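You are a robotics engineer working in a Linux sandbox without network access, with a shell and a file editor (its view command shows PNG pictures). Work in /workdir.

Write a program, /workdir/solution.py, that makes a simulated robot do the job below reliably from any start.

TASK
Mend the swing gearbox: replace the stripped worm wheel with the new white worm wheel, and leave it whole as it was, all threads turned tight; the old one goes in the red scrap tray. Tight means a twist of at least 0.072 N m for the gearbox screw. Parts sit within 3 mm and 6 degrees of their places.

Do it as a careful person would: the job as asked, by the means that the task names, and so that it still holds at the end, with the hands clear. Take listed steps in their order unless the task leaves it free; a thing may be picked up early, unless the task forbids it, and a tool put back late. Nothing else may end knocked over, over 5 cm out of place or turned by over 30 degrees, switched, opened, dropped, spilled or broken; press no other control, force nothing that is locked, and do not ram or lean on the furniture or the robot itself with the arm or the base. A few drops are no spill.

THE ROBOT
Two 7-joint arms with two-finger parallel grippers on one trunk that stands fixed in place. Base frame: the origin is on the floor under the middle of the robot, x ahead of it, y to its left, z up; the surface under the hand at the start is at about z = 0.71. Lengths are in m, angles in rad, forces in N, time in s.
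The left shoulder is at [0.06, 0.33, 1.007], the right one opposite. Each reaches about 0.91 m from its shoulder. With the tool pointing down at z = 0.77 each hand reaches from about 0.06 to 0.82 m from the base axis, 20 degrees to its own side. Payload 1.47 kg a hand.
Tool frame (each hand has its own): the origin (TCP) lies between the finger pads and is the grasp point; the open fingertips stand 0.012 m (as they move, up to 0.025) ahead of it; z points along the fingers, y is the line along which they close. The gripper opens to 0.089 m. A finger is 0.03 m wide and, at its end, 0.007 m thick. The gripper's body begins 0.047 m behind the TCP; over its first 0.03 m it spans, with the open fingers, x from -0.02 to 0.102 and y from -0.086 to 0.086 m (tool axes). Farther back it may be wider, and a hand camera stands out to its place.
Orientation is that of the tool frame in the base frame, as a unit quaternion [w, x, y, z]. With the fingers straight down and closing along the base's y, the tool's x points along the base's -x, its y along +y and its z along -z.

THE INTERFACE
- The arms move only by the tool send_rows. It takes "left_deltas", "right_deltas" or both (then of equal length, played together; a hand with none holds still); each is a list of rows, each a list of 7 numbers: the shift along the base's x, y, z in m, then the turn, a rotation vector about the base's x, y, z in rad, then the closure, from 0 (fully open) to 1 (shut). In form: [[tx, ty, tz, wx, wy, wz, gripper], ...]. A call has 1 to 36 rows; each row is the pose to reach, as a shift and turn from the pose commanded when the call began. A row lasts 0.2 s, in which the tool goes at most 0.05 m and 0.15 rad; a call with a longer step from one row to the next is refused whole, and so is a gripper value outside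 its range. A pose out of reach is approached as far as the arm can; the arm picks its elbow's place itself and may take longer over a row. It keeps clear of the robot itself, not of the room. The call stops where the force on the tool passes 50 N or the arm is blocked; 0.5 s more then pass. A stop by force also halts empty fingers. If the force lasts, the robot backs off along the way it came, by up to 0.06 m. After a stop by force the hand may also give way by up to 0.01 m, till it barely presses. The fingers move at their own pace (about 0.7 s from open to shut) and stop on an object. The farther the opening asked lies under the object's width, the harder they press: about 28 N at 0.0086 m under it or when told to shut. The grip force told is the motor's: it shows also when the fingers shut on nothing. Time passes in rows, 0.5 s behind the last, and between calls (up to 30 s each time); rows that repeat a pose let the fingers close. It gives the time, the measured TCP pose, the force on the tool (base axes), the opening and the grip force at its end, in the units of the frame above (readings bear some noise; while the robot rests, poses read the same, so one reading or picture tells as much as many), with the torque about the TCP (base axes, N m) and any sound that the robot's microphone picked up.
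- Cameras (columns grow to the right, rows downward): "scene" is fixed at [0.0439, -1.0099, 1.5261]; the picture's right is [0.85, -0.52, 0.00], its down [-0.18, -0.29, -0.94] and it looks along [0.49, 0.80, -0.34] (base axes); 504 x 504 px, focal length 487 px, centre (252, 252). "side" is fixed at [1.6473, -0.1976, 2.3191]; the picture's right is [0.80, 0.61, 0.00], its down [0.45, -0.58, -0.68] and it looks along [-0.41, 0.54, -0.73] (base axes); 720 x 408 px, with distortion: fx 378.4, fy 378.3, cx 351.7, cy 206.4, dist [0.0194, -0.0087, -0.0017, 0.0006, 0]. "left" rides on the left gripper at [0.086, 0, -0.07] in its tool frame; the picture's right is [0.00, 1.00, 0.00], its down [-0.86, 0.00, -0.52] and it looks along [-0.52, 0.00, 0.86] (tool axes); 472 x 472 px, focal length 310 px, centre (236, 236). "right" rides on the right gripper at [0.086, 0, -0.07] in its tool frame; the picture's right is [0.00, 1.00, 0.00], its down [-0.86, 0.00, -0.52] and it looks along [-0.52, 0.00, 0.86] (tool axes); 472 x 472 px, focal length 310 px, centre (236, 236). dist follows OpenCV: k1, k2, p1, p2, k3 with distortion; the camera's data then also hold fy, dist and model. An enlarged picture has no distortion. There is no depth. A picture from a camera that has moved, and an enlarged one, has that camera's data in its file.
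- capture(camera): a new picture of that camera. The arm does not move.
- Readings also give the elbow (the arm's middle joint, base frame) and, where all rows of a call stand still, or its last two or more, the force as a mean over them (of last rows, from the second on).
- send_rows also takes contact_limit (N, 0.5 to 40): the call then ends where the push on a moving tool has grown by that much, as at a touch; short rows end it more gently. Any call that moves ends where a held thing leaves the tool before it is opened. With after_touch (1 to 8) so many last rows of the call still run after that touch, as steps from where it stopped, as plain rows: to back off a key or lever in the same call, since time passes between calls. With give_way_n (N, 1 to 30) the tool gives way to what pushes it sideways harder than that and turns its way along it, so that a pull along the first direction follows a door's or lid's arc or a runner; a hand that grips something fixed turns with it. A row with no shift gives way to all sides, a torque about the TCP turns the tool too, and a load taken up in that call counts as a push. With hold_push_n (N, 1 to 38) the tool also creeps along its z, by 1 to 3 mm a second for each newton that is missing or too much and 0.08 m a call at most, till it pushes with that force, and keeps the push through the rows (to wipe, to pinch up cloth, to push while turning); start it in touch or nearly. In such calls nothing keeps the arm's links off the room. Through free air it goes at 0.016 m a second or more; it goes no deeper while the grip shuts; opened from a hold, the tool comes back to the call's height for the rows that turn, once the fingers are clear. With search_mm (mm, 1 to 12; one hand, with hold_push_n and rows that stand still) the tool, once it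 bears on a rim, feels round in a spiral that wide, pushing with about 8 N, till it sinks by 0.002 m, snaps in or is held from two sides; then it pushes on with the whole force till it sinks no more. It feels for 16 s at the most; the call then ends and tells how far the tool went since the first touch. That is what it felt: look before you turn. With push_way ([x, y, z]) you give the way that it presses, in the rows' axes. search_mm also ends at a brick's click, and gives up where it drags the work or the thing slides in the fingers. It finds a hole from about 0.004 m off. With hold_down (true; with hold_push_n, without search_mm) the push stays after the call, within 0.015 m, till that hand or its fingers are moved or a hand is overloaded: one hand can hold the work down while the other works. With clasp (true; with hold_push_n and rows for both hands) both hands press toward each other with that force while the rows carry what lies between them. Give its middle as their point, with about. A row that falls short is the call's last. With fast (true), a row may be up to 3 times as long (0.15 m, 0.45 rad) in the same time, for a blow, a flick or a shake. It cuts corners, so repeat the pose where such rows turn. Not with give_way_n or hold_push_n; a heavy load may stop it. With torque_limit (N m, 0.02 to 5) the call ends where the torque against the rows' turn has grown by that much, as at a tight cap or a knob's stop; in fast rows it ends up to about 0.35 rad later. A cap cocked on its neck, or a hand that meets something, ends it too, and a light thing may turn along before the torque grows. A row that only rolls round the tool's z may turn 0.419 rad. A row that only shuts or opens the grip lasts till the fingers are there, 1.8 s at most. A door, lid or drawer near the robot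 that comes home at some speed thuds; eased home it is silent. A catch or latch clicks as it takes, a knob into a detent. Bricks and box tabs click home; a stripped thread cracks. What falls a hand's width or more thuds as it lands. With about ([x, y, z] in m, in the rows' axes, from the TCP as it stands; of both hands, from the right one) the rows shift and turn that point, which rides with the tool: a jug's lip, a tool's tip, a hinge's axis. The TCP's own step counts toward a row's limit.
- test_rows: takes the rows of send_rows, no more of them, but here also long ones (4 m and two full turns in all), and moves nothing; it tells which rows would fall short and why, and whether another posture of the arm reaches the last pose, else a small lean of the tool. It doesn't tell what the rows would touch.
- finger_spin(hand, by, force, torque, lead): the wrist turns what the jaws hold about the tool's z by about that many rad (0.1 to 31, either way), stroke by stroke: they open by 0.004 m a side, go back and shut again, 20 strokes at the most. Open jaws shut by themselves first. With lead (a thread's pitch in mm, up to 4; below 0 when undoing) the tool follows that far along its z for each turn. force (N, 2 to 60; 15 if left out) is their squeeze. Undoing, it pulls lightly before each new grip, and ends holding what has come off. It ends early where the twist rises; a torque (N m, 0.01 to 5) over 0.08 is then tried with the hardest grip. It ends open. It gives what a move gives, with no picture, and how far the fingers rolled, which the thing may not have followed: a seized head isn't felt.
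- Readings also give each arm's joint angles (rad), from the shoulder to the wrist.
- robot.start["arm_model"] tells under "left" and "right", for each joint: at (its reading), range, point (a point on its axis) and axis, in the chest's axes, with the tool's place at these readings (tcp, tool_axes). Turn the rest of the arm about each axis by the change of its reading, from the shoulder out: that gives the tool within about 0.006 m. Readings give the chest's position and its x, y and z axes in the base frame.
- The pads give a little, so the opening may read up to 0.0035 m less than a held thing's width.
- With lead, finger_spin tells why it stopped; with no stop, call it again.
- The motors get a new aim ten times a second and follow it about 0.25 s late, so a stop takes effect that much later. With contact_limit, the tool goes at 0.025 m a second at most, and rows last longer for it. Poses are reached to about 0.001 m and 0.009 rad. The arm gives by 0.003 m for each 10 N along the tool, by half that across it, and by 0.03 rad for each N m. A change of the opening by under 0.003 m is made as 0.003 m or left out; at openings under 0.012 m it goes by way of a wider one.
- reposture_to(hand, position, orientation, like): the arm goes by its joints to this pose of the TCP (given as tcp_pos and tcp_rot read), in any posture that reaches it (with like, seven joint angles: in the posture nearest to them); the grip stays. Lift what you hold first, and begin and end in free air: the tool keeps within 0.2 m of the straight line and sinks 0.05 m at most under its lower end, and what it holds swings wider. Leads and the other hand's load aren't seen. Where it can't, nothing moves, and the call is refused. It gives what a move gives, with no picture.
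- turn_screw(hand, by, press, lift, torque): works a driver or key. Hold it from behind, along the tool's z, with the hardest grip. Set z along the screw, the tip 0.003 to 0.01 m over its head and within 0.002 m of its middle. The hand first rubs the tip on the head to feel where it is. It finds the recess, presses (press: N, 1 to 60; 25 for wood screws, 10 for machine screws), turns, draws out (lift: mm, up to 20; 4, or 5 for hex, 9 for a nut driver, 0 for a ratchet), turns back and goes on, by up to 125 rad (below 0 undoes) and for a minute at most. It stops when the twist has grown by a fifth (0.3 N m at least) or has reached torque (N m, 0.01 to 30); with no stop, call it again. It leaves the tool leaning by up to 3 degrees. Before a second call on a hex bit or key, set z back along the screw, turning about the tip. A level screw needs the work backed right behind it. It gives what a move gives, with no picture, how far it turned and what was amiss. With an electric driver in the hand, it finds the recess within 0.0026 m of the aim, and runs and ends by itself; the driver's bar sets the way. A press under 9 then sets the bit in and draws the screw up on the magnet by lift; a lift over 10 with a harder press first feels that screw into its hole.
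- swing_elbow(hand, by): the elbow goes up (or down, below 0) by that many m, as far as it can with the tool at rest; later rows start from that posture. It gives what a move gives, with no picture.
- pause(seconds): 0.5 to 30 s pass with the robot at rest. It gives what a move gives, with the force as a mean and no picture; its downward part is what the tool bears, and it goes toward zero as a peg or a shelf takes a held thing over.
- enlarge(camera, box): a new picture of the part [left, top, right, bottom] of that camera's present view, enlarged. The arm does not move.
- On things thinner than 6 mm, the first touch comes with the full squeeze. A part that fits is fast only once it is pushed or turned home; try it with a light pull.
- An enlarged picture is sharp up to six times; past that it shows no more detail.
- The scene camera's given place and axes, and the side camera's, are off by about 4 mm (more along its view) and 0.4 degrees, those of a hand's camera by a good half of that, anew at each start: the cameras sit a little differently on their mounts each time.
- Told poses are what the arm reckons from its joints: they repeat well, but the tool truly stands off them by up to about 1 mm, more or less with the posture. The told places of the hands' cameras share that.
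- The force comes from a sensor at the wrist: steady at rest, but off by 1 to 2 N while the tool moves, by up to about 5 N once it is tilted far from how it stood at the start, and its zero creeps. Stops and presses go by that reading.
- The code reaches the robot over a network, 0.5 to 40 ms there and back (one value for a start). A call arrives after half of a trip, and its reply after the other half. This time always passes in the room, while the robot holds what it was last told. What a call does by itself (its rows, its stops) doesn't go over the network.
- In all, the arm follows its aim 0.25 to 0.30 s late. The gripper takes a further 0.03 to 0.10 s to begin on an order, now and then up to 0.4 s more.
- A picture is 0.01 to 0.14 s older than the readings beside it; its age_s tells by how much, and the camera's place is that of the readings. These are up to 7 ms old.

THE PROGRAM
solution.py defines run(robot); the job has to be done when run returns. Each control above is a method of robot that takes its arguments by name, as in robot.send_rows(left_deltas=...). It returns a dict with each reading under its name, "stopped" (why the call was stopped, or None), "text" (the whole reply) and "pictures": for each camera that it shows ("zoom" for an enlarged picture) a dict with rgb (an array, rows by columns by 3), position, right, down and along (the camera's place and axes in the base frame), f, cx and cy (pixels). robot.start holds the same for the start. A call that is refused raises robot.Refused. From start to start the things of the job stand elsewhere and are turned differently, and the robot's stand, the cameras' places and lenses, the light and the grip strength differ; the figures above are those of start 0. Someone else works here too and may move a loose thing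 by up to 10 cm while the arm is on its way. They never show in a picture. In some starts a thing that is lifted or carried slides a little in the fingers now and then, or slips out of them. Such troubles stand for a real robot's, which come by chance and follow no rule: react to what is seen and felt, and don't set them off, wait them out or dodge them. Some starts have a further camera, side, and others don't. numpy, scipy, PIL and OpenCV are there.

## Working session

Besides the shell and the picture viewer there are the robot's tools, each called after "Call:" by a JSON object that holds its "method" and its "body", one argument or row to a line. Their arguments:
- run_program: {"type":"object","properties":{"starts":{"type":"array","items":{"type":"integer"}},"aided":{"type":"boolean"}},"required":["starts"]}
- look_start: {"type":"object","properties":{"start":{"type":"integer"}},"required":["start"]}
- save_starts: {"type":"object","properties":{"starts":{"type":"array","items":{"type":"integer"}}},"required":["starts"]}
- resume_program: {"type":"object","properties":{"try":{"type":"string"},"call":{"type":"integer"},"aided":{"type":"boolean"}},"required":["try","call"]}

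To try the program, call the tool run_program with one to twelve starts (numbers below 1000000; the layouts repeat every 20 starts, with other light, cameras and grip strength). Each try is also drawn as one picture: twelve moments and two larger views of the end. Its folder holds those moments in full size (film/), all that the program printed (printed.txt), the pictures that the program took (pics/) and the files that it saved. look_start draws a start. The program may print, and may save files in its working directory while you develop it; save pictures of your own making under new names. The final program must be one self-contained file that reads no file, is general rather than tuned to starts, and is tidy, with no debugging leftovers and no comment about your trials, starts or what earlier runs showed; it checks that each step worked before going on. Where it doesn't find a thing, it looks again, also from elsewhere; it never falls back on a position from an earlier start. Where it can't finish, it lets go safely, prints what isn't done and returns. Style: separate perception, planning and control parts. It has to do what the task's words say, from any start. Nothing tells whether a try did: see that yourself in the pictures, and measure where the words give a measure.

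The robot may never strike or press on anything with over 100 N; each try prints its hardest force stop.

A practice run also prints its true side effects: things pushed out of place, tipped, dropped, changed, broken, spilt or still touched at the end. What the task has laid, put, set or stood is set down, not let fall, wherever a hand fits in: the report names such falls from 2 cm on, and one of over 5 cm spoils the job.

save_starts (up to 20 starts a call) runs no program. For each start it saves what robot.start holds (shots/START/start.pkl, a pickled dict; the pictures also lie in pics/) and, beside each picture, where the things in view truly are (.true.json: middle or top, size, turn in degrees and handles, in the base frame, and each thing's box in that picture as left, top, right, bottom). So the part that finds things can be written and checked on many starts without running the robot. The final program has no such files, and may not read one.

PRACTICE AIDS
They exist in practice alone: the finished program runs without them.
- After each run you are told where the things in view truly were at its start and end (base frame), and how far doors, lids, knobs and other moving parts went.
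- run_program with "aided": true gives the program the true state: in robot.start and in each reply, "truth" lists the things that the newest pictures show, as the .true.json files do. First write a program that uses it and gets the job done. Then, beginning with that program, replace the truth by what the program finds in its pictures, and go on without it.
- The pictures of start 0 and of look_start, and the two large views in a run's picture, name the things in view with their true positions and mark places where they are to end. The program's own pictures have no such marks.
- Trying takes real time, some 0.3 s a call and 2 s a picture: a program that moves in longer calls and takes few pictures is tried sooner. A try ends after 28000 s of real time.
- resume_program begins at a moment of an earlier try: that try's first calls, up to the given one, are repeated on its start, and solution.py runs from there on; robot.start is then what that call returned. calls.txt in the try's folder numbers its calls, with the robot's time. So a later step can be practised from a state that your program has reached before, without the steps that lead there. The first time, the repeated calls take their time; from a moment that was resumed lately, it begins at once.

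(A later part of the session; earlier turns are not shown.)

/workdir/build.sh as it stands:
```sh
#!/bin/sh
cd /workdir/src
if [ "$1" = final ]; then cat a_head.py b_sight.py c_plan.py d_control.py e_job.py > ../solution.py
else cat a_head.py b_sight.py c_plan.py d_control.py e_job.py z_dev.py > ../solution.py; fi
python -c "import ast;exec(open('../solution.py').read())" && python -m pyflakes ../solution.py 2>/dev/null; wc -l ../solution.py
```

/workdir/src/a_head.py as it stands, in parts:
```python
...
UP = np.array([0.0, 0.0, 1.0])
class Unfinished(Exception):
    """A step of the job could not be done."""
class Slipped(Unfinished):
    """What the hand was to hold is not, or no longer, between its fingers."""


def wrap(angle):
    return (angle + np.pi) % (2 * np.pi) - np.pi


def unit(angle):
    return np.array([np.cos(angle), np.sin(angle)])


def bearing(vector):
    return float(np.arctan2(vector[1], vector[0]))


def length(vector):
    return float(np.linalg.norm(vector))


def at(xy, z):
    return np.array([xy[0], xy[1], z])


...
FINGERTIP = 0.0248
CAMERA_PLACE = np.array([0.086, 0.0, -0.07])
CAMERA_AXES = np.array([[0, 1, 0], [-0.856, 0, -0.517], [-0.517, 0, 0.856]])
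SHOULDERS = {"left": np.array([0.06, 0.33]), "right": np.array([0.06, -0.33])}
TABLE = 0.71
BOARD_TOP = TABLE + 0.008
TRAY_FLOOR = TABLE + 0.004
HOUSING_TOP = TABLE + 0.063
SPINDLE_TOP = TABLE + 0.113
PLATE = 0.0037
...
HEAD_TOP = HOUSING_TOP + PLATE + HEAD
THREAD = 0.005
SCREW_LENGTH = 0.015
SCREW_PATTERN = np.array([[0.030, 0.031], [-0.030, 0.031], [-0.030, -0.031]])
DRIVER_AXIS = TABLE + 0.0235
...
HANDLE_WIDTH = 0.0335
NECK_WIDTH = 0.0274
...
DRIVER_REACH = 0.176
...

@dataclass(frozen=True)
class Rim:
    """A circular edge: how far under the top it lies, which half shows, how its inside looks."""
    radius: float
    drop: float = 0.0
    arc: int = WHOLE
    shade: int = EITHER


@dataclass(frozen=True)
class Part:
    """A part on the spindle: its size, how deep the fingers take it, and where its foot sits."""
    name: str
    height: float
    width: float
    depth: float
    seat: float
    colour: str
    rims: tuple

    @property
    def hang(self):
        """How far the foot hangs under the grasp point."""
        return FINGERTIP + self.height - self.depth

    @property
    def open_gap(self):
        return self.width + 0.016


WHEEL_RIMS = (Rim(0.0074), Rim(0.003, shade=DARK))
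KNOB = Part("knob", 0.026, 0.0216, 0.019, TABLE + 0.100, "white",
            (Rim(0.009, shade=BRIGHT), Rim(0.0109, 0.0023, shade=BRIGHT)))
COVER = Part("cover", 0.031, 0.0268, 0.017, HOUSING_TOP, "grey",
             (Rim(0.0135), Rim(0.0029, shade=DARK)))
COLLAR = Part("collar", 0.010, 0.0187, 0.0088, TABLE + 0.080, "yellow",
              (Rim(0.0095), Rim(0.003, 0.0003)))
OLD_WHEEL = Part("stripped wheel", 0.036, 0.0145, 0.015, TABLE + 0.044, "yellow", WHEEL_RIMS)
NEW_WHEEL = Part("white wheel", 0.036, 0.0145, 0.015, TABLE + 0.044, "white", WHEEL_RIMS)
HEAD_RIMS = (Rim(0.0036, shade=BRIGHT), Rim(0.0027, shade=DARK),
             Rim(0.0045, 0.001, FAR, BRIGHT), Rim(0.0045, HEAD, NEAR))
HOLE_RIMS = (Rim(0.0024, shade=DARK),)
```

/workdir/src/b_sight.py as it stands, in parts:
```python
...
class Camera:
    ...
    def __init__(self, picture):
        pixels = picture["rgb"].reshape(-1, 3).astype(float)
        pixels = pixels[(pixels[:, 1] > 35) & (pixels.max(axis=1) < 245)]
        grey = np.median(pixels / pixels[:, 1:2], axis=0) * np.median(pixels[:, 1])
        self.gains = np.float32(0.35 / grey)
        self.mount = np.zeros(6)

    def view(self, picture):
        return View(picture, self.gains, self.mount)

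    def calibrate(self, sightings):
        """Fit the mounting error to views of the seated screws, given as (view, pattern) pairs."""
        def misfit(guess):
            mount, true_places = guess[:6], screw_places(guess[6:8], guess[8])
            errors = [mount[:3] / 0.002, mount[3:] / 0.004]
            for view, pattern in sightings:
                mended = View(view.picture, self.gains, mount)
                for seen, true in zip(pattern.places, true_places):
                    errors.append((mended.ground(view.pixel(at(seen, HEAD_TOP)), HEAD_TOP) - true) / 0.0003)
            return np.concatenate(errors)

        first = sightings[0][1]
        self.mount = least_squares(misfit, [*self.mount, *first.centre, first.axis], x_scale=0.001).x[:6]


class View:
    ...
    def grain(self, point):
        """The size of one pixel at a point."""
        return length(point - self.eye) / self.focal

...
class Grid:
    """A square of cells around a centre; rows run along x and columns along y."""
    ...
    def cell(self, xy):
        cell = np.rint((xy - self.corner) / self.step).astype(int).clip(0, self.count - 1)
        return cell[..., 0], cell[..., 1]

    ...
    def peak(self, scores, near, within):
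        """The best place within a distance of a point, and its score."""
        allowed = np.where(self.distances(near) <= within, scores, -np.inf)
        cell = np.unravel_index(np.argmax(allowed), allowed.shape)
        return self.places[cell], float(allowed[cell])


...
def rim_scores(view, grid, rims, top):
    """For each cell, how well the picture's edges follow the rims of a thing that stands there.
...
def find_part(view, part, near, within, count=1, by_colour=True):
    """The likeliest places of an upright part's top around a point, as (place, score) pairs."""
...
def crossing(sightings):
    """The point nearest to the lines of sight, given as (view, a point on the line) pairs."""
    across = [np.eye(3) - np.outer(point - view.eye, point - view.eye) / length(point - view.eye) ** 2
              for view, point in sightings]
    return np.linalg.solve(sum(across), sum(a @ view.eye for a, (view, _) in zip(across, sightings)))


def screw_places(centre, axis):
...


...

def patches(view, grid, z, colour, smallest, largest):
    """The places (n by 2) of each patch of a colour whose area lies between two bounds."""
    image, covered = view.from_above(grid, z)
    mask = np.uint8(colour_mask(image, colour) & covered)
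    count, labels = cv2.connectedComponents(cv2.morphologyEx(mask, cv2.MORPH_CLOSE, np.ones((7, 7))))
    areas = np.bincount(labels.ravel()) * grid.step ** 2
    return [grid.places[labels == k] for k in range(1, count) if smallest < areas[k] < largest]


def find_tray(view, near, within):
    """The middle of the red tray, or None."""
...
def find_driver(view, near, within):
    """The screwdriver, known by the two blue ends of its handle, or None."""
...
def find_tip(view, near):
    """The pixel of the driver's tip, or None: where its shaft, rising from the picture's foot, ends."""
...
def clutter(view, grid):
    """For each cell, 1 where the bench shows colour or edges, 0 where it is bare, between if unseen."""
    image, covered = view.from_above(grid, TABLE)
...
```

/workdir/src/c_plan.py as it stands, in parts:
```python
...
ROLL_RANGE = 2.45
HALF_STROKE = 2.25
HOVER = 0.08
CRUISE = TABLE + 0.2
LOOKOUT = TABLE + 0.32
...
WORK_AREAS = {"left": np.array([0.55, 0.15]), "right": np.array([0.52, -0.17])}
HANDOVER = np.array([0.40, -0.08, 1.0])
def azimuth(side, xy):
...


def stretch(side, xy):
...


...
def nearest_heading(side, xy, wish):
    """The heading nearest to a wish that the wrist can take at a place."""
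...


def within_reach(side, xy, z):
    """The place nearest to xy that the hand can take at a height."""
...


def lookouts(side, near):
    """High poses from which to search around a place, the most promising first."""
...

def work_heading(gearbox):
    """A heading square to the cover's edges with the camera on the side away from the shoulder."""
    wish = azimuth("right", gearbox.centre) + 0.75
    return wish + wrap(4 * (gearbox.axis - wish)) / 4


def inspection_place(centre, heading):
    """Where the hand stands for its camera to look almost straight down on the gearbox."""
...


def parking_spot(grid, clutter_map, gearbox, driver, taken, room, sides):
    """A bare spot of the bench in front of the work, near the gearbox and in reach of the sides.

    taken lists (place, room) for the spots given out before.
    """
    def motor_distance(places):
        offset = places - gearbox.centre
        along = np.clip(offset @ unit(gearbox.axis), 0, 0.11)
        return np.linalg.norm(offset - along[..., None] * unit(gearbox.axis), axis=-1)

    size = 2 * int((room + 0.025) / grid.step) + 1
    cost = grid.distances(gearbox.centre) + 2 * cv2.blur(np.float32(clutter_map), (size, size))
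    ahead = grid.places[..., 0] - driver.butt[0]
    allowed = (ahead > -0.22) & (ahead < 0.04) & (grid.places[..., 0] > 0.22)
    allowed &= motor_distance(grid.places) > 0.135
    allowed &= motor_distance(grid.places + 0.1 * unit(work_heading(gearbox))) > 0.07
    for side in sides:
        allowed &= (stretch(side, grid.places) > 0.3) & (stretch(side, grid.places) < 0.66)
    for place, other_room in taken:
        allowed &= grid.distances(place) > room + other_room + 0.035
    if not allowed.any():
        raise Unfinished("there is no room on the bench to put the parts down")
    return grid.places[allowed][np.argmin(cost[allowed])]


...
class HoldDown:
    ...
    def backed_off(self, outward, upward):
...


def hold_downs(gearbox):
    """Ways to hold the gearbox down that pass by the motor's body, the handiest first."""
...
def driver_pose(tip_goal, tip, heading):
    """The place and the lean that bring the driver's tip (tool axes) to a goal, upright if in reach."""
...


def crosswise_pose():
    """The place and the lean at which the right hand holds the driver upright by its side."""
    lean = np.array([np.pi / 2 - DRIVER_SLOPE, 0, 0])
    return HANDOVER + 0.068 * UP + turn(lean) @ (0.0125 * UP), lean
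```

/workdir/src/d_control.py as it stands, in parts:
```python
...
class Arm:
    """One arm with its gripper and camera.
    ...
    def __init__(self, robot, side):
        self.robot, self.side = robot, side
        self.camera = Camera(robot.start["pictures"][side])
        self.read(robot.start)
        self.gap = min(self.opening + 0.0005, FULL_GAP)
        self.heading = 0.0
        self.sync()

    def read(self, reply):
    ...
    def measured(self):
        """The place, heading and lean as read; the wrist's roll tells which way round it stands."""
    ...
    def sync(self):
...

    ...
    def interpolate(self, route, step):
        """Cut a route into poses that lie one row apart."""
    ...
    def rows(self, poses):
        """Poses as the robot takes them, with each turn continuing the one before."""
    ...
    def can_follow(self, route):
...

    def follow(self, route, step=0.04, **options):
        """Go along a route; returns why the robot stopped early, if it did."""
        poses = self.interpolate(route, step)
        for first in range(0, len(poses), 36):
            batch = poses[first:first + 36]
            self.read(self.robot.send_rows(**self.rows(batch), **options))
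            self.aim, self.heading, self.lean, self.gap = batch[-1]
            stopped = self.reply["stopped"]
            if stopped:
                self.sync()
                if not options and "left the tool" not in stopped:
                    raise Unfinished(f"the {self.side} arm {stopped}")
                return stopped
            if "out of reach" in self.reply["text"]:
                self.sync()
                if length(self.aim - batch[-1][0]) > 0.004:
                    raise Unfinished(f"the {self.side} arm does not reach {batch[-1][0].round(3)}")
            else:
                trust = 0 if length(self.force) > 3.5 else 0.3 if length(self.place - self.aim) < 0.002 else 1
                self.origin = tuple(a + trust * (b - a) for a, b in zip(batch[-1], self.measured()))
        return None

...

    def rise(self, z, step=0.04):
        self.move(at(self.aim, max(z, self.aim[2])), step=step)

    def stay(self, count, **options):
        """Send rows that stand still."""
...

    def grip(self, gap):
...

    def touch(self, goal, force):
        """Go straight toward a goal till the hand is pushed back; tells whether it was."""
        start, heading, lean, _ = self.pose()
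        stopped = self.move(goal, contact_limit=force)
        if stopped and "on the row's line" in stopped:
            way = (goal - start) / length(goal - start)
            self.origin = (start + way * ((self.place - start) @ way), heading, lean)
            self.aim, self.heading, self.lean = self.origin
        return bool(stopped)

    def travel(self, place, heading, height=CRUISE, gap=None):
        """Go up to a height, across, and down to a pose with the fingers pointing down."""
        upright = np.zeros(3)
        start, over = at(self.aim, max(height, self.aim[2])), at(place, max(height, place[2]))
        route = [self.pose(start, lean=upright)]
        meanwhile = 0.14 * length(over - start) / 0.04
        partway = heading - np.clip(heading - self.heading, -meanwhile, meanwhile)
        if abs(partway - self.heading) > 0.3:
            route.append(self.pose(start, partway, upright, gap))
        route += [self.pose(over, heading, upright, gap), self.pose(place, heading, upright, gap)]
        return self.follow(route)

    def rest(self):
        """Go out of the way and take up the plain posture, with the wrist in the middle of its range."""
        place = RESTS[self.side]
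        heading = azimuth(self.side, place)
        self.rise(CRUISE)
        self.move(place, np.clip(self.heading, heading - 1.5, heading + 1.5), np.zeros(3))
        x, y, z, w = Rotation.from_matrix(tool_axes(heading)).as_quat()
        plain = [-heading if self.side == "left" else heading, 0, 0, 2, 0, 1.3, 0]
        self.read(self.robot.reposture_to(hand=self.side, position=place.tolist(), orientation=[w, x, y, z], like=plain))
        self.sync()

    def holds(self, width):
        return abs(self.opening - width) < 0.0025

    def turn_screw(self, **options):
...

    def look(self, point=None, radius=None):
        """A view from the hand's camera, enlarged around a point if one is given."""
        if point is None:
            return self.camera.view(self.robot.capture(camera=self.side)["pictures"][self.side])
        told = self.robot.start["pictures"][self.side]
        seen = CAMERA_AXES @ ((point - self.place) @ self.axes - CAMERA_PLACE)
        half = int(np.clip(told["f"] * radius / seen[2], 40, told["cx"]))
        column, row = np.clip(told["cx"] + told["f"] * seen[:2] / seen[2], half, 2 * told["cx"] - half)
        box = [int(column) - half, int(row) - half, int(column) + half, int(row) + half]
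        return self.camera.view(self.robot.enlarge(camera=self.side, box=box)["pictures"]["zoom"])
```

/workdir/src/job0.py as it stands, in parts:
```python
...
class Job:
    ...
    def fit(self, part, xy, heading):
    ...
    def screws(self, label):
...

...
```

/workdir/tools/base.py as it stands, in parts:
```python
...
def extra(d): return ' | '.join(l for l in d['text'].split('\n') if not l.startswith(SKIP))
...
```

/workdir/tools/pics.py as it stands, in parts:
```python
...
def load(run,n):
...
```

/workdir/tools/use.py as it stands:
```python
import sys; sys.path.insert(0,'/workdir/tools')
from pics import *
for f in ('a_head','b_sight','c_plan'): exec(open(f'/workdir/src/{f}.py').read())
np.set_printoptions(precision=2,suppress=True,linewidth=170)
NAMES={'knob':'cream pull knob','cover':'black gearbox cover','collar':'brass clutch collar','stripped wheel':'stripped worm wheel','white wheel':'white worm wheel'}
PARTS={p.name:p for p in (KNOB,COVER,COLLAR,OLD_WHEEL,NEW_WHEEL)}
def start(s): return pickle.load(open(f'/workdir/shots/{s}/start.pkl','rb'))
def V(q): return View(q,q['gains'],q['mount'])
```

```bash
cd /workdir; mkdir -p tmp/old1; cp src/*.py tmp/old1/; mv src/control.py src/devlog.py src/job0.py tmp/old1/
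python - <<'E'
import re
def sub(path, old, new, count=1):
    s=open(path).read()
    assert s.count(old)>=1, (path, old)
    open(path,'w').write(s.replace(old,new,count))
H='src/a_head.py'; B='src/b_sight.py'; C='src/c_plan.py'; D='src/d_control.py'

sub(H,'''    """What the hand was to hold is not, or no longer, between its fingers."""
''','''    """What the hand was to hold is not, or no longer, between its fingers."""


class Missing(Unfinished):
    """A thing is not where it was looked for."""
''')
sub(H,'''    @property
    def open_gap(self):
        return self.width + 0.016
''','''    @property
    def open_gap(self):
        return self.width + 0.016

    @property
    def clear(self):
        """The height of the grasp point at which the foot passes well over the spindle."""
        return SPINDLE_TOP + 0.018 + self.hang
''')
sub(H,'THREAD = 0.005\n','PITCH = 0.0007\nTHREAD = 0.005\n')

sub(B,'''        self.gains = np.float32(0.35 / grey)
        self.mount = np.zeros(6)
''','''        self.gains = np.float32(0.35 / grey)
        self.mount = np.zeros(6)
        self.focal, self.middle = picture["f"], picture["cx"]

    def box_around(self, point, radius):
        """The square of the picture that shows a ball around a point given in the tool's axes."""
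        seen = CAMERA_AXES @ (point - CAMERA_PLACE)
        half = int(np.clip(self.focal * radius / seen[2], 40, self.middle))
        column, row = np.clip(self.middle + self.focal * seen[:2] / seen[2], half, 2 * self.middle - half)
        return [int(column) - half, int(row) - half, int(column) + half, int(row) + half]
''')
sub(B,'''        """Fit the mounting error to views of the seated screws, given as (view, pattern) pairs."""''',
'''        """Fit the mounting error to (view, pattern) pairs of the seated screws; tells whether they agree."""''')
sub(B,'''        self.mount = least_squares(misfit, [*self.mount, *first.centre, first.axis], x_scale=0.001).x[:6]
''','''        fit = least_squares(misfit, [*self.mount, *first.centre, first.axis], x_scale=0.001)
        if fit.cost < 30:
            self.mount = fit.x[:6]
        return fit.cost < 30
''')
s=open(B).read()
a=s.index('@dataclass\nclass Pattern'); b=s.index('def patches(')
s=s[:a]+'''@dataclass
class Pattern:
    """The three screws or screw holes as seen; axis points from the spindle to the motor."""
    centre: np.ndarray
    axis: float
    places: np.ndarray
    scores: np.ndarray

    @property
    def count(self):
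        return int(np.sum(self.scores > 0.6))

    @property
    def holes(self):
        return screw_places(self.centre, self.axis)

    @property
    def upright(self):
        """Which of the screws show their whole head right over their hole."""
        return (self.scores > 0.9) & (np.linalg.norm(self.places - self.holes, axis=1) < 0.0008)


def find_pattern(view, rims, near, within, axis=None, lifts=(0, 0, 0)):
    """The pattern of screws or holes around a point, turned about like axis if that is given.

    lifts tells for each screw how much higher than the point its head stands.
    """
    grid = Grid(near, within + 0.052, max(0.8 * view.grain(near), 0.00025))
    play = 0.0008 + grid.step
    levels = {lift: rim_scores(view, grid, rims, near[2] + lift) for lift in set(lifts)}
    scores = [levels[lift] for lift in lifts]
    window = np.ones((2 * int(play / grid.step) + 1,) * 2)
    spread = np.array([cv2.dilate(np.sqrt(level.clip(0, 1)), window) for level in scores])
    centres = Grid(near, within, play).places.reshape(-1, 1, 2)
    angles = np.arange(-np.pi, np.pi, 0.02) if axis is None else axis + np.arange(-0.7, 0.7, 0.02)
    fits = np.array([spread[(range(3), *grid.cell(screw_places(centres, angle)))].sum(axis=1) for angle in angles])
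    best_angle, best_centre = np.unravel_index(np.argmax(fits), fits.shape)
    guesses = screw_places(centres[best_centre], angles[best_angle])
    places, marks = map(np.array, zip(*(grid.peak(level, guess, 2 * play) for level, guess in zip(scores, guesses))))
    weights = 2000 * marks.clip(0.05, 1)[:, None] ** 2
    pose = least_squares(lambda p: ((screw_places(p[:2], p[2]) - places) * weights).ravel(),
                         [*centres[best_centre, 0], angles[best_angle]], loss="soft_l1").x
    return Pattern(pose[:2], pose[2], places, marks)


def find_head(view, near, within):
    """The place of the top of a screw's head around a point, and its score."""
    grid = Grid(near, within + 0.008, 0.00025)
    xy, score = grid.peak(rim_scores(view, grid, HEAD_RIMS, near[2]), near[:2], within)
    return at(xy, near[2]), score


'''+s[b:]
open(B,'w').write(s)

sub(C,'HALF_STROKE = 2.25\n','HALF_STROKE = 2.25\nSTROKE_RISE = PITCH * HALF_STROKE / np.pi\n')
sub(C,'''        allowed &= (stretch(side, grid.places) > 0.3) & (stretch(side, grid.places) < 0.66)
''','''        forward, distance = grid.places[..., 0] - SHOULDERS[side][0], stretch(side, grid.places)
        allowed &= (distance > 0.3) & (distance < 0.66) & (forward > 0.62 * distance)
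''')
sub(C,'''def work_heading(gearbox):''','''def surroundings(xy, distance):
    """A place, and then six places around it."""
    return [xy] + [xy + distance * unit(k * np.pi / 3) for k in range(6)]


def work_heading(gearbox):''')
sub(C,'''def crosswise_pose():''','''def cradle_pose(driver):
    """The place and the heading at which the right hand grips the lying driver by its handle."""
    place = at(driver.butt + 0.022 * unit(driver.direction), DRIVER_AXIS + 0.013)
    return place, nearest_heading("right", place, driver.direction)


def board_spot(driver):
    """A bare place on the board, behind the driver's cradle."""
    aside = unit(driver.direction + np.pi / 2)
    return driver.butt + 0.1 * unit(driver.direction) + 0.035 * aside * np.sign(aside[0])


def crosswise_pose():''')

s=open(D).read()
a=s.index('    def follow('); b=s.index('    def rise(')
s=s[:a]+'''    def follow(self, route, step=0.04, steady=False, **options):
        """Go along a route; returns why the robot stopped early, if it did.

        Unless steady is set, the hand's readings in free air correct the reckoning.
        """
        poses = self.interpolate(route, step)
        for first in range(0, len(poses), 36):
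            batch = poses[first:first + 36]
            self.read(self.robot.send_rows(**self.rows(batch), **options))
            self.aim, self.heading, self.lean, self.gap = batch[-1]
            stopped = self.reply["stopped"]
            if stopped:
                self.sync()
                if "left the tool" in stopped:
                    raise Slipped(f"what the {self.side} hand held has slipped from it")
                if not options:
                    raise Unfinished(f"the {self.side} arm {stopped}")
                return stopped
            if "out of reach" in self.reply["text"]:
                self.sync()
                if length(self.aim - batch[-1][0]) > 0.004:
                    raise Unfinished(f"the {self.side} arm does not reach {batch[-1][0].round(3)}")
            else:
                loaded = steady or length(self.force) > 3.5
                trust = 0 if loaded else 0.3 if length(self.place - self.aim) < 0.002 else 1
                self.origin = tuple(a + trust * (b - a) for a, b in zip(batch[-1], self.measured()))
        return None

    def move(self, place=None, heading=None, lean=None, gap=None, dwell=0, step=0.04, **options):
        return self.follow([self.pose(place, heading, lean, gap)] * (1 + dwell), step, **options)

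'''+s[b:]
a=s.index('    def touch('); b=s.index('    def travel(')
s=s[:a]+'''    def touch(self, goal, force):
        """Go straight toward a goal, the last centimetre slowly, till the hand is pushed back.

        Tells whether it was.
        """
        start, heading, lean, _ = self.pose()
        distance = length(goal - start)
        way = (goal - start) / distance
        route = [self.pose(goal - short * way) for short in 0.0015 * np.arange(7, -1, -1) if short < distance]
        stopped = self.follow(route, contact_limit=force)
        if stopped and "on the row's line" in stopped:
            self.origin = (start + way * ((self.place - start) @ way), heading, lean)
            self.aim, self.heading, self.lean = self.origin
        return bool(stopped)

    def draw_up(self, distance, force, step):
        """Pull upward step by step; tells whether the hand rose that far before it took that force."""
        start = self.place[2]
        for _ in range(30):
            self.move(self.aim + step * UP, steady=True)
            if self.place[2] > start + distance or self.pull > force:
                break
        return self.place[2] > start + distance

    @property
    def pull(self):
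        """How hard the hand is drawn down, as against its last stop in free air."""
        return self.unloaded - self.force[2]

'''+s[b:]
s=s.replace('''        return self.follow(route)

    def rest''','''        self.follow(route)
        self.unloaded = self.force[2]

    def rest''')
s=s.replace('''        self.heading = 0.0
''','''        self.heading = self.unloaded = 0.0
''')
s=s.replace('''        self.read(self.robot.reposture_to(hand=self.side, position=place.tolist(), orientation=[w, x, y, z], like=plain))
''','''        self.read(self.robot.reposture_to(hand=self.side, position=place.tolist(),
                                          orientation=[w, x, y, z], like=plain))
''')
s=s.replace('''        return abs(self.opening - width) < 0.0025''','''        return self.gap == 0 and abs(self.opening - width) < 0.0025''')
a=s.index('        told = self.robot.start["pictures"][self.side]'); b=s.index('        return self.camera.view(self.robot.enlarge')
s=s[:a]+'        box = self.camera.box_around((point - self.place) @ self.axes, radius)\n'+s[b:]
open(D,'w').write(s)
E
cat > src/e_job.py <<'E'

# ---------------------------------------------------------------------------------------------
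# Keeping track of the things on the bench
# ---------------------------------------------------------------------------------------------

@dataclass
class Standing:
    """A loose part: its top, the heading to grip it with, and whether its height is made sure of."""
    top: np.ndarray
    heading: float
    gauged: bool = False


class Scout:
    """Takes the hands' cameras round the bench and keeps what they have shown.

    A part that is not among the loose ones sits on the spindle; lifts tells how far each screw
    stands over its seat.
    """

    def __init__(self, left, right):
        self.left, self.right = left, right
        self.gearbox = self.driver = self.bench = None
        self.lifts = [0.0, 0.0, 0.0]
        self.loose = {}
        self.spots = {}
        self.blocked = []

    def search(self, arm, name, near, recognise):
        """Look around a place from one lookout after the other till recognise(view) finds a thing."""
        for place, heading in lookouts(arm.side, near[:2]):
            arm.travel(place, heading)
            found = recognise(arm.look())
            if found is not None:
                return found
        raise Missing(f"the {name} is not to be seen")

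    def search_gearbox(self, near):
        def recognise(view):
            for top, _ in find_part(view, KNOB, at(near, KNOB.seat + KNOB.height), 0.3, count=4):
                close = self.right.look(at(top, HEAD_TOP), 0.075)
                top, score = find_part(close, KNOB, top, 0.008)[0]
                pattern = find_pattern(close, HEAD_RIMS, at(top, HEAD_TOP), 0.006)
                if score > 0.6 and pattern.count >= 2:
                    return pattern
            return None

        return self.search(self.right, "gearbox", near, recognise)

    def search_part(self, arm, part, near):
        others = [standing.top for other, standing in self.loose.items() if other is not part]

        def recognise(view):
            seen = [find_part(arm.look(top, 0.04), part, top, 0.008)[0]
                    for top, _ in find_part(view, part, near, 0.22, count=3)
                    if all(length(top[:2] - other[:2]) > 0.02 for other in others)]
            top, score = max(seen, key=lambda sighting: sighting[1], default=(None, 0))
            return top if score > 0.8 else None

        return self.search(arm, part.name, near, recognise)

    def search_driver(self, near):
        return self.search(self.right, "screwdriver", near, lambda view: find_driver(view, near, 0.3))

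    def search_tray(self, near):
        return self.search(self.left, "tray", near, lambda view: find_tray(view, near, 0.3))

    def survey(self):
        """Find what the job needs, calibrate the right camera, and choose where to put parts down."""
        arm = self.right
        self.gearbox = self.search_gearbox(WORK_AREAS["right"])
        self.driver = self.search_driver(WORK_AREAS["right"])
        on_board = at(board_spot(self.driver), BOARD_TOP + NEW_WHEEL.height)
        self.loose[NEW_WHEEL] = Standing(self.search_part(arm, NEW_WHEEL, on_board), np.pi)

        front = np.array([self.driver.butt[0] - 0.1, self.gearbox.centre[1]])
        place = within_reach("right", front - [0.04, 0], LOOKOUT)
        arm.travel(place, nearest_heading("right", place, np.pi), gap=0)
        grid = Grid(front, 0.3, 0.003)
        self.bench = grid, clutter(arm.look(), grid)

        ahead = azimuth("right", self.gearbox.centre)
        if not arm.camera.calibrate([self.inspect(ahead + side) for side in (1.4, -1.4)]):
            raise Unfinished("two views of the gearbox do not agree")
        self.inspect()
        for part in (OLD_WHEEL, COVER, COLLAR, KNOB):
            self.choose_spot(part)
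        self.spots[NEW_WHEEL] = self.spots[OLD_WHEEL]

    def choose_spot(self, part):
        def room(thing):
            return 0.055 if thing is COVER else 0.02

        taken = [(spot, room(other)) for other, spot in self.spots.items() if other is not part]
        taken += [(spot, 0.04) for spot in self.blocked]
        sides = ("left", "right") if part is OLD_WHEEL else ("right",)
        self.spots[part] = parking_spot(*self.bench, self.gearbox, self.driver, taken, room(part), sides)

    def sight_gearbox(self, near, within, heading):
        """Look straight down on a place for the gearbox's screws or, if it is open, for their holes."""
        arm = self.right
        rims, z, lifts = (HOLE_RIMS, HOUSING_TOP, (0, 0, 0)) if COVER in self.loose else (HEAD_RIMS, HEAD_TOP, self.lifts)
        arm.travel(inspection_place(near, heading), heading)
        view = arm.look(at(near, z), within + 0.05)
        return view, find_pattern(view, rims, at(near, z), within, self.gearbox.axis, lifts)

    def inspect(self, heading=None):
        """Take the gearbox's place anew, looking round for it if it is gone; returns view and pattern."""
        heading = work_heading(self.gearbox) if heading is None else heading
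        view, seen = self.sight_gearbox(self.gearbox.centre, 0.012, heading)
        for guess in surroundings(self.gearbox.centre, 0.08) if seen.count < 2 else ():
            seen = self.sight_gearbox(guess, 0.05, heading)[1]
            if seen.count == 3:
                view, seen = self.sight_gearbox(seen.centre, 0.012, heading)
                break
        if seen.count < 2:
            raise Unfinished("the gearbox is not to be seen")
        self.gearbox = seen
        return view, seen

    def hover(self, arm, part, top, aside=0.0):
        """Look at a part from above its top or from beside that; returns view, top and score."""
        heading = nearest_heading(arm.side, top, self.loose[part].heading)
        across = unit(heading + np.pi / 2)
        place = at(top[:2] - aside * across * np.sign(across @ unit(azimuth(arm.side, top))), top[2] + HOVER)
        arm.travel(place, heading, CRUISE if length(top[:2] - arm.aim[:2]) > 0.07 else 0, part.open_gap)
        view = arm.look(top, 0.035)
        return (view, *find_part(view, part, top, 0.018)[0])

    def locate(self, arm, part):
        """Take the place of a loose part anew, and leave the hand hovering over it."""
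        known = self.loose[part]
        for _ in range(5):
            view, top, score = self.hover(arm, part, known.top)
            if score > 0.8 and known.gauged and length(top - known.top) < 0.009:
                known.top = top
                return known
            if score > 0.8:
                side_view, side_top, score = self.hover(arm, part, top, aside=0.06)
                top = crossing([(view, top), (side_view, side_top)])
            known.gauged = score > 0.8 and -0.005 < top[2] - part.height - TABLE < 0.03
            known.top = top if known.gauged else self.search_part(arm, part, known.top)
        raise Missing(f"the {part.name} is not to be seen from close by")

    def locate_driver(self):
        """Take the lying driver's place anew, and leave the right hand hovering over its handle."""
        for _ in range(4):
            known = self.driver
            place, heading = cradle_pose(known)
            self.right.travel(place + 0.13 * UP, heading, gap=0.052)
            seen = find_driver(self.right.look(), known.butt, 0.15)
            self.driver = seen or self.search_driver(known.butt)
            if seen and length(seen.butt - known.butt) < 0.01:
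                return seen
        raise Missing("the screwdriver is not to be seen from close by")


# ---------------------------------------------------------------------------------------------
# Handling the parts
# ---------------------------------------------------------------------------------------------

class Fitter:
    """Takes parts off the spindle, stands them on the bench, and puts them on the spindle.

    fits tells for each part the hand's heading, from the gearbox's axis, with which it goes on.
    """

    def __init__(self, scout):
        self.scout, self.left, self.right = scout, scout.left, scout.right
        self.fits = {}
        self.carried = None

    def grasp(self, arm, part, top, heading):
        """From above a part, go down around it and grip it."""
        grasp = top + (FINGERTIP - part.depth) * UP
        arm.move(top + (FINGERTIP + 0.012) * UP, heading, np.zeros(3), part.open_gap)
        if arm.touch(grasp, 4) and arm.place[2] > grasp[2] + 0.003:
            raise Unfinished(f"the fingers met something beside the {part.name}")
        arm.grip(0)
        if not arm.holds(part.width):
            arm.grip(part.open_gap)
            raise Missing(f"the fingers did not find the {part.name}")

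    def grasp_on_spindle(self, part, heading):
        arm, gearbox = self.right, self.scout.gearbox
        top = at(gearbox.centre, part.seat + part.height)
        arm.travel(at(top, SPINDLE_TOP + FINGERTIP + 0.035), heading, gap=part.open_gap)
        self.grasp(arm, part, top, heading)
        self.fits[part] = arm.measured()[1] - gearbox.axis

    def check_hold(self, part):
        """Make sure that a part is in the right hand and has not slid in it."""
        arm = self.right
        top = arm.place + (FINGERTIP - part.depth) * arm.axes[:, 2]
        seen, score = find_part(arm.look(top, 0.025), part, top, 0.008, by_colour=False)[0]
        if not arm.holds(part.width):
            raise Slipped(f"the {part.name} is not in the hand")
        if score > 0.7 and length(seen - top) > 0.0025:
            raise Unfinished(f"the {part.name} has slid in the fingers")

    def pull_knob(self):
        """Pull the knob loose with the right hand while the left one holds the gearbox down."""
        left, right = self.left, self.right
        for hold in hold_downs(self.scout.gearbox):
            route = [left.pose(hold.backed_off(*distances), hold.heading, hold.lean, 0)
                     for distances in ((0.1, 0.17), (0.03, 0.03), (0, 0.01))]
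            halfway = left.pose((left.aim + route[0][0]) / 2, (left.heading + hold.heading) / 2, hold.lean / 2, 0)
            if left.can_follow([halfway, *route, left.pose(hold.backed_off(0, -0.008), hold.heading, hold.lean)]):
                break
        else:
            raise Unfinished("the left hand cannot get to the gearbox to hold it down")
        self.grasp_on_spindle(KNOB, nearest_heading("right", hold.press, hold.side + np.pi))
        try:
            left.follow(route)
            if not left.touch(hold.backed_off(0, -0.01), 5):
                raise Unfinished("the left hand does not bear on the gearbox")
            left.stay(7, hold_push_n=24, push_way=[0, 0, -1], hold_down=True)
            seated = right.aim
            if not right.draw_up(0.005, 36, 0.002):
                right.move(seated)
                raise Unfinished("the knob does not come off")
        except Unfinished:
            right.grip(KNOB.open_gap)
            raise
        finally:
            left.follow(route[::-1])
            left.rest()

    def lift_off(self, part):
        """Draw the part in the right hand up off the spindle; one that is held back is left on it."""
        arm, start = self.right, self.right.aim
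        if arm.touch(start + 0.012 * UP, 15) or arm.pull > 2.5:
            arm.move(start, step=0.002)
            arm.grip(part.open_gap)
            raise Unfinished(f"the {part.name} does not come off")
        arm.rise(part.clear, step=0.012)
        if not arm.holds(part.width):
            raise Slipped(f"the {part.name} has slipped from the hand")
        self.scout.loose[part] = Standing(at(arm.aim, TABLE + part.height), arm.heading)
        self.carried = arm, part

    def take_off(self, part):
        self.scout.inspect()
        if part is KNOB:
            self.pull_knob()
        else:
            self.grasp_on_spindle(part, work_heading(self.scout.gearbox))
        self.lift_off(part)

    def pick_up(self, arm, part):
        standing = self.scout.locate(arm, part)
        if part is COVER:
            self.check_cover(standing)
        self.grasp(arm, part, standing.top, nearest_heading(arm.side, standing.top, standing.heading))
        if part in self.fits:
            self.fits[part] += wrap(arm.measured()[1] - standing.heading)
        self.carried = arm, part
        arm.rise(arm.aim[2] + 0.025, step=0.01)

    def check_cover(self, standing):
        """See by its screws whether the cover has been turned where it stands."""
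        heads = standing.top + (SCREW_LENGTH - COVER.height) * UP
        seen = find_pattern(self.right.look(heads, 0.06), HEAD_RIMS, heads, 0.004)
        turned = wrap(seen.axis + self.fits[COVER] - standing.heading)
        if seen.count == 3 and abs(turned) > 0.04:
            standing.heading += turned

    def fetch(self, arm, part):
        """Get a part into the hand; if it is not where it was thought, it is next sought elsewhere."""
        scout = self.scout
        if part in scout.loose:
            self.pick_up(arm, part)
            return
        try:
            self.take_off(part)
        except Missing:
            scout.loose[part] = Standing(at(scout.gearbox.centre, TABLE + part.height), arm.heading)
            raise

    def set_down(self, xy, floor):
        """Stand the carried part on the bench or in the tray, and see that it stands there."""
        arm, part = self.carried
        z = floor + part.hang
        arm.travel(at(xy, z + 0.045), nearest_heading(arm.side, xy, arm.heading), part.clear)
        if arm.touch(at(xy, z - 0.005), 3) and arm.place[2] > z + 0.012:
            self.scout.blocked.append(xy)
            self.scout.choose_spot(part)
            raise Unfinished(f"something is in the way of the {part.name}")
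        standing = self.scout.loose[part] = Standing(at(xy, floor + part.height), arm.measured()[1])
        arm.grip(part.open_gap)
        self.carried = None
        arm.rise(standing.top[2] + HOVER)
        top, score = find_part(arm.look(standing.top, 0.035), part, standing.top, 0.014)[0]
        if score < 0.8:
            raise Unfinished(f"the {part.name} does not stand where it was put")
        standing.top, standing.gauged = top, True

    def park(self):
        """Stand the carried part, if there is one, on its spot of the bench."""
        if self.carried:
            arm, part = self.carried
            if arm.holds(part.width):
                self.set_down(self.scout.spots[part], TABLE)
            else:
                self.scout.loose[part] = Standing(at(arm.aim, TABLE + part.height), arm.heading)
                self.carried = None

    def slide_down(self, part, push):
        """Lower the part in the right hand along the spindle; tells whether it got to its seat.

        The hand gives way to the side where the part rubs, and feels round where it is blocked.
        """
        arm, seated = self.right, part.seat + part.hang
        centre = arm.aim[:2]
        arm.touch(arm.aim - 0.01 * UP, 6)
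        for _ in range(8):
            before = arm.place[2]
            borne = arm.touch(at(arm.aim, seated - 0.004), 6)
            if arm.place[2] < seated + 0.002:
                return borne
            if arm.place[2] > max(before - 0.0005, seated + 0.005):
                arm.stay(11, hold_push_n=push, search_mm=3)
            else:
                arm.move(arm.aim + at(0.0002 * arm.force, 0), steady=True)
            if length(arm.aim[:2] - centre) > 0.004:
                break
        return False

    def put_on(self, part, push=10):
        """Bring the carried part to its seat on the spindle; the hand still holds it afterwards."""
        arm, scout = self.right, self.scout
        gearbox = scout.inspect()[1]
        heading = nearest_heading("right", gearbox.centre, gearbox.axis + self.fits[part]) if part in self.fits else None
        arm.move(at(gearbox.centre, part.clear), heading)
        self.check_hold(part)
        arm.move(at(gearbox.centre, SPINDLE_TOP + 0.004 + part.hang))
        del scout.loose[part]
        self.carried = None
        if not self.slide_down(part, push):
            self.lift_off(part)
            raise Unfinished(f"the {part.name} does not go down to its seat")

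    def release(self, part):
        self.right.grip(part.open_gap)
        self.right.rise(CRUISE)

    def remove(self, part):
        self.fetch(self.right, part)
        self.park()

    def mount(self, part):
        self.fetch(self.right, part)
        self.put_on(part)
        self.release(part)

    def mount_cover(self):
        """Put the cover on so that each of its screws stands upright in its hole."""
        arm, scout = self.right, self.scout
        if COVER in scout.loose:
            self.mount(COVER)
        scout.lifts = [THREAD] * 3
        for _ in range(3):
            gearbox = scout.gearbox
            if scout.sight_gearbox(gearbox.centre, 0.004, work_heading(gearbox))[1].upright.all():
                return
            self.grasp_on_spindle(COVER, work_heading(gearbox))
            seated, heading = arm.aim, arm.heading
            raised = seated + (THREAD - 0.0005) * UP
            arm.follow([arm.pose(raised, heading + twist) for twist in (0, 0.02, 0.02, -0.02, -0.02, 0, 0)], 0.0015)
            arm.touch(seated - 0.003 * UP, 4)
            self.release(COVER)

    def mount_knob(self):
        """Press the knob home, and try it with a light pull."""
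        arm = self.right
        self.fetch(arm, KNOB)
        self.put_on(KNOB, push=36)
        for _ in range(3):
            seated = arm.aim
            fast = not arm.draw_up(0.003, 2.5, 0.0007)
            arm.move(seated, steady=True)
            if fast:
                self.release(KNOB)
                return
            arm.stay(11, hold_push_n=38)
        self.release(KNOB)
        raise Unfinished("the knob does not snap home")

    def scrap(self, part):
        """Bring a loose part to the tray with the left hand."""
        self.right.rest()
        tray = self.scout.search_tray(WORK_AREAS["left"])
        self.scout.loose[part].heading = np.pi
        self.pick_up(self.left, part)
        self.set_down(self.scout.search_tray(tray), TRAY_FLOOR)
        if length(self.scout.search_tray(tray) - self.scout.loose[part].top[:2]) > 0.035:
            raise Unfinished(f"the {part.name} is not in the tray")
        self.left.rest()


# ---------------------------------------------------------------------------------------------
# Working the screws
# ---------------------------------------------------------------------------------------------

SCREW_GAP = 0.019
TIGHT_TWIST = 0.18


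class Screwdriver:
    """Brings the driver into the right hand, works it, and lays it back in its cradle.

    The right hand can pick it up only by the side, but has to work it from behind: the left hand
    holds it by its neck while the right one changes between the two grips.
    """

    def __init__(self, scout):
        self.scout, self.left, self.right = scout, scout.left, scout.right
        self.cradle = None
        self.from_behind = False

    def ready_left(self):
        if length(self.left.lean) < 1:
            self.left.travel(HANDOVER + [0, 0.26, 0.02], np.pi / 2, gap=0.06)
            self.left.move(HANDOVER + [0, 0.16, 0], lean=[-np.pi / 2, 0, 0])

    def pick_up(self):
        right = self.right
        self.ready_left()
        driver = self.scout.locate_driver()
        self.cradle = self.cradle or driver
        grasp, heading = cradle_pose(driver)
        right.move(grasp + 0.04 * UP, heading)
        right.touch(grasp, 4)
        right.grip(0)
        if not right.holds(HANDLE_WIDTH):
            right.grip(0.052)
            raise Missing("the fingers did not find the screwdriver")
        self.from_behind = False
        right.rise(grasp[2] + 0.04, step=0.01)

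    def hand_to_left(self):
        left, right = self.left, self.right
        self.ready_left()
        if self.from_behind:
            right.travel(HANDOVER + 0.06 * UP, -np.pi / 2, SPINDLE_TOP + 0.012 + DRIVER_REACH)
        else:
            place, lean = crosswise_pose()
            right.travel(HANDOVER + [0.02, -0.19, -0.05], -np.pi / 2)
            right.follow([right.pose(place - [0, 0.05, 0], lean=lean), right.pose(place, lean=lean)])
        left.look()
        left.move(HANDOVER + [0, 0.06, 0])
        left.touch(HANDOVER + [0, 0.008, 0], 4)
        left.grip(0)
        if not left.holds(NECK_WIDTH):
            self.withdraw_left()
            raise Missing("the left hand has missed the screwdriver")
        right.grip(0.055)

    def withdraw_left(self):
        self.left.grip(0.06)
        self.left.move(HANDOVER + [0, 0.24, 0])

    def take_from_left(self, from_behind):
        right = self.right
        place, lean = (HANDOVER + 0.06 * UP, np.zeros(3)) if from_behind else crosswise_pose()
        right.move(place, lean=lean, dwell=2)
        right.grip(0)
        if not right.holds(HANDLE_WIDTH):
            right.grip(0.055)
            raise Missing("the right hand has missed the screwdriver")
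        self.from_behind = from_behind
        self.withdraw_left()
        self.left.look()

    def lay_down(self):
        right = self.right
        if length(right.lean) > 1:
            right.follow([right.pose(right.aim - [0, 0.05, 0]),
                          right.pose(HANDOVER + [0.02, -0.19, -0.05], lean=np.zeros(3))])
        grasp, heading = cradle_pose(self.cradle)
        right.travel(grasp + 0.035 * UP, heading)
        right.look()
        right.touch(grasp - 0.005 * UP, 3)
        right.grip(0.052)
        right.rise(CRUISE)
        self.scout.driver = self.cradle

    def fetch(self):
        if not self.left.holds(NECK_WIDTH) and not self.right.holds(HANDLE_WIDTH):
            self.pick_up()
        if self.right.holds(HANDLE_WIDTH) and not self.from_behind:
            self.hand_to_left()
        if not self.right.holds(HANDLE_WIDTH):
            self.take_from_left(from_behind=True)

    def put_down(self):
        """Lay the driver in its cradle if a hand holds it."""
        if self.right.holds(HANDLE_WIDTH) and self.from_behind:
            self.hand_to_left()
        if self.left.holds(NECK_WIDTH):
            self.take_from_left(from_behind=False)
        if self.right.holds(HANDLE_WIDTH):
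            self.lay_down()

    def put_back(self):
        """Lay the driver in its cradle, and see that it lies there."""
        for _ in range(2):
            self.put_down()
            seen = self.scout.locate_driver()
            if length(seen.butt - self.cradle.butt) < 0.02 and abs(wrap(seen.direction - self.cradle.direction)) < 0.2:
                self.left.rest()
                return
            self.pick_up()
        raise Unfinished("the screwdriver does not lie in its cradle")

    def measure_tip(self, heading):
        """The driver's tip in the tool's axes: its length by touch, the rest by sight."""
        arm, board = self.right, board_spot(self.cradle)
        arm.travel(at(board, BOARD_TOP + DRIVER_REACH + 0.03), heading, SPINDLE_TOP + 0.012 + DRIVER_REACH)
        if not arm.touch(at(board, BOARD_TOP + DRIVER_REACH - 0.006), 2) and not arm.touch(arm.aim - 0.01 * UP, 2):
            raise Unfinished("the screwdriver's tip is not to be felt")
        ahead = arm.place[2] - BOARD_TOP + 0.0005
        for aside in (0.02, -0.02):
            arm.move(at(board + aside * unit(heading), BOARD_TOP + ahead + 0.06), dwell=1)
            near = arm.place + ahead * arm.axes[:, 2]
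            view = arm.look(near, 0.02)
            pixel = find_tip(view, near)
            if pixel is not None:
                eye, ray = (view.eye - arm.place) @ arm.axes, view.ray(pixel) @ arm.axes
                return eye + ray * (ahead - eye[2]) / ray[2]
        raise Unfinished("the screwdriver's tip is not to be seen")

    def aim_at(self, screw):
        """Bring the driver's tip just over a screw's head; returns the tip in the tool's axes."""
        arm = self.right
        head = at(self.scout.gearbox.holes[screw], HEAD_TOP + self.scout.lifts[screw])
        heading = azimuth("right", head) + 1.4
        tip = self.measure_tip(heading)

        def bring_tip(goal, dwell=0):
            place, lean = driver_pose(goal, tip, heading)
            arm.move(place, heading, lean, dwell=dwell)

        bring_tip(at(arm.place + arm.axes @ tip, SPINDLE_TOP + 0.012))
        bring_tip(at(head, SPINDLE_TOP + 0.012))
        bring_tip(head + 0.03 * UP, dwell=1)
        head, score = find_head(arm.look(head, 0.02), head, 0.006)
        if score < 0.6:
            raise Unfinished("a screw's head is not to be seen")
        for _ in range(5):
            bring_tip(head + 0.006 * UP)
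            if length((arm.place + arm.axes @ tip - head)[:2]) < 0.0008:
                break
        arm.look(head, 0.02)
        return tip

    def loosen(self, screw):
        self.aim_at(screw)
        self.right.turn_screw(by=-4, press=10, lift=4)
        self.right.rise(self.right.aim[2] + 0.02, step=0.01)

    def tighten(self, screw):
        """Drive a screw home and turn on till the wrist feels it tight; tells whether it did."""
        arm, tight = self.right, False
        tip = self.aim_at(screw)
        if "twist" in arm.turn_screw(by=60, press=10, lift=4, torque=0.12):
            slack = arm.twist
            arm.stay(5, hold_push_n=10)
            while arm.roll < 2.85 and arm.twist - slack < TIGHT_TWIST:
                arm.move(heading=arm.heading - 0.1, dwell=1, steady=True)
            tight = arm.twist - slack >= TIGHT_TWIST and (arm.place + arm.axes @ tip)[2] < HEAD_TOP
            self.scout.lifts[screw] = 0.0
            arm.move(heading=arm.heading + 0.05, steady=True)
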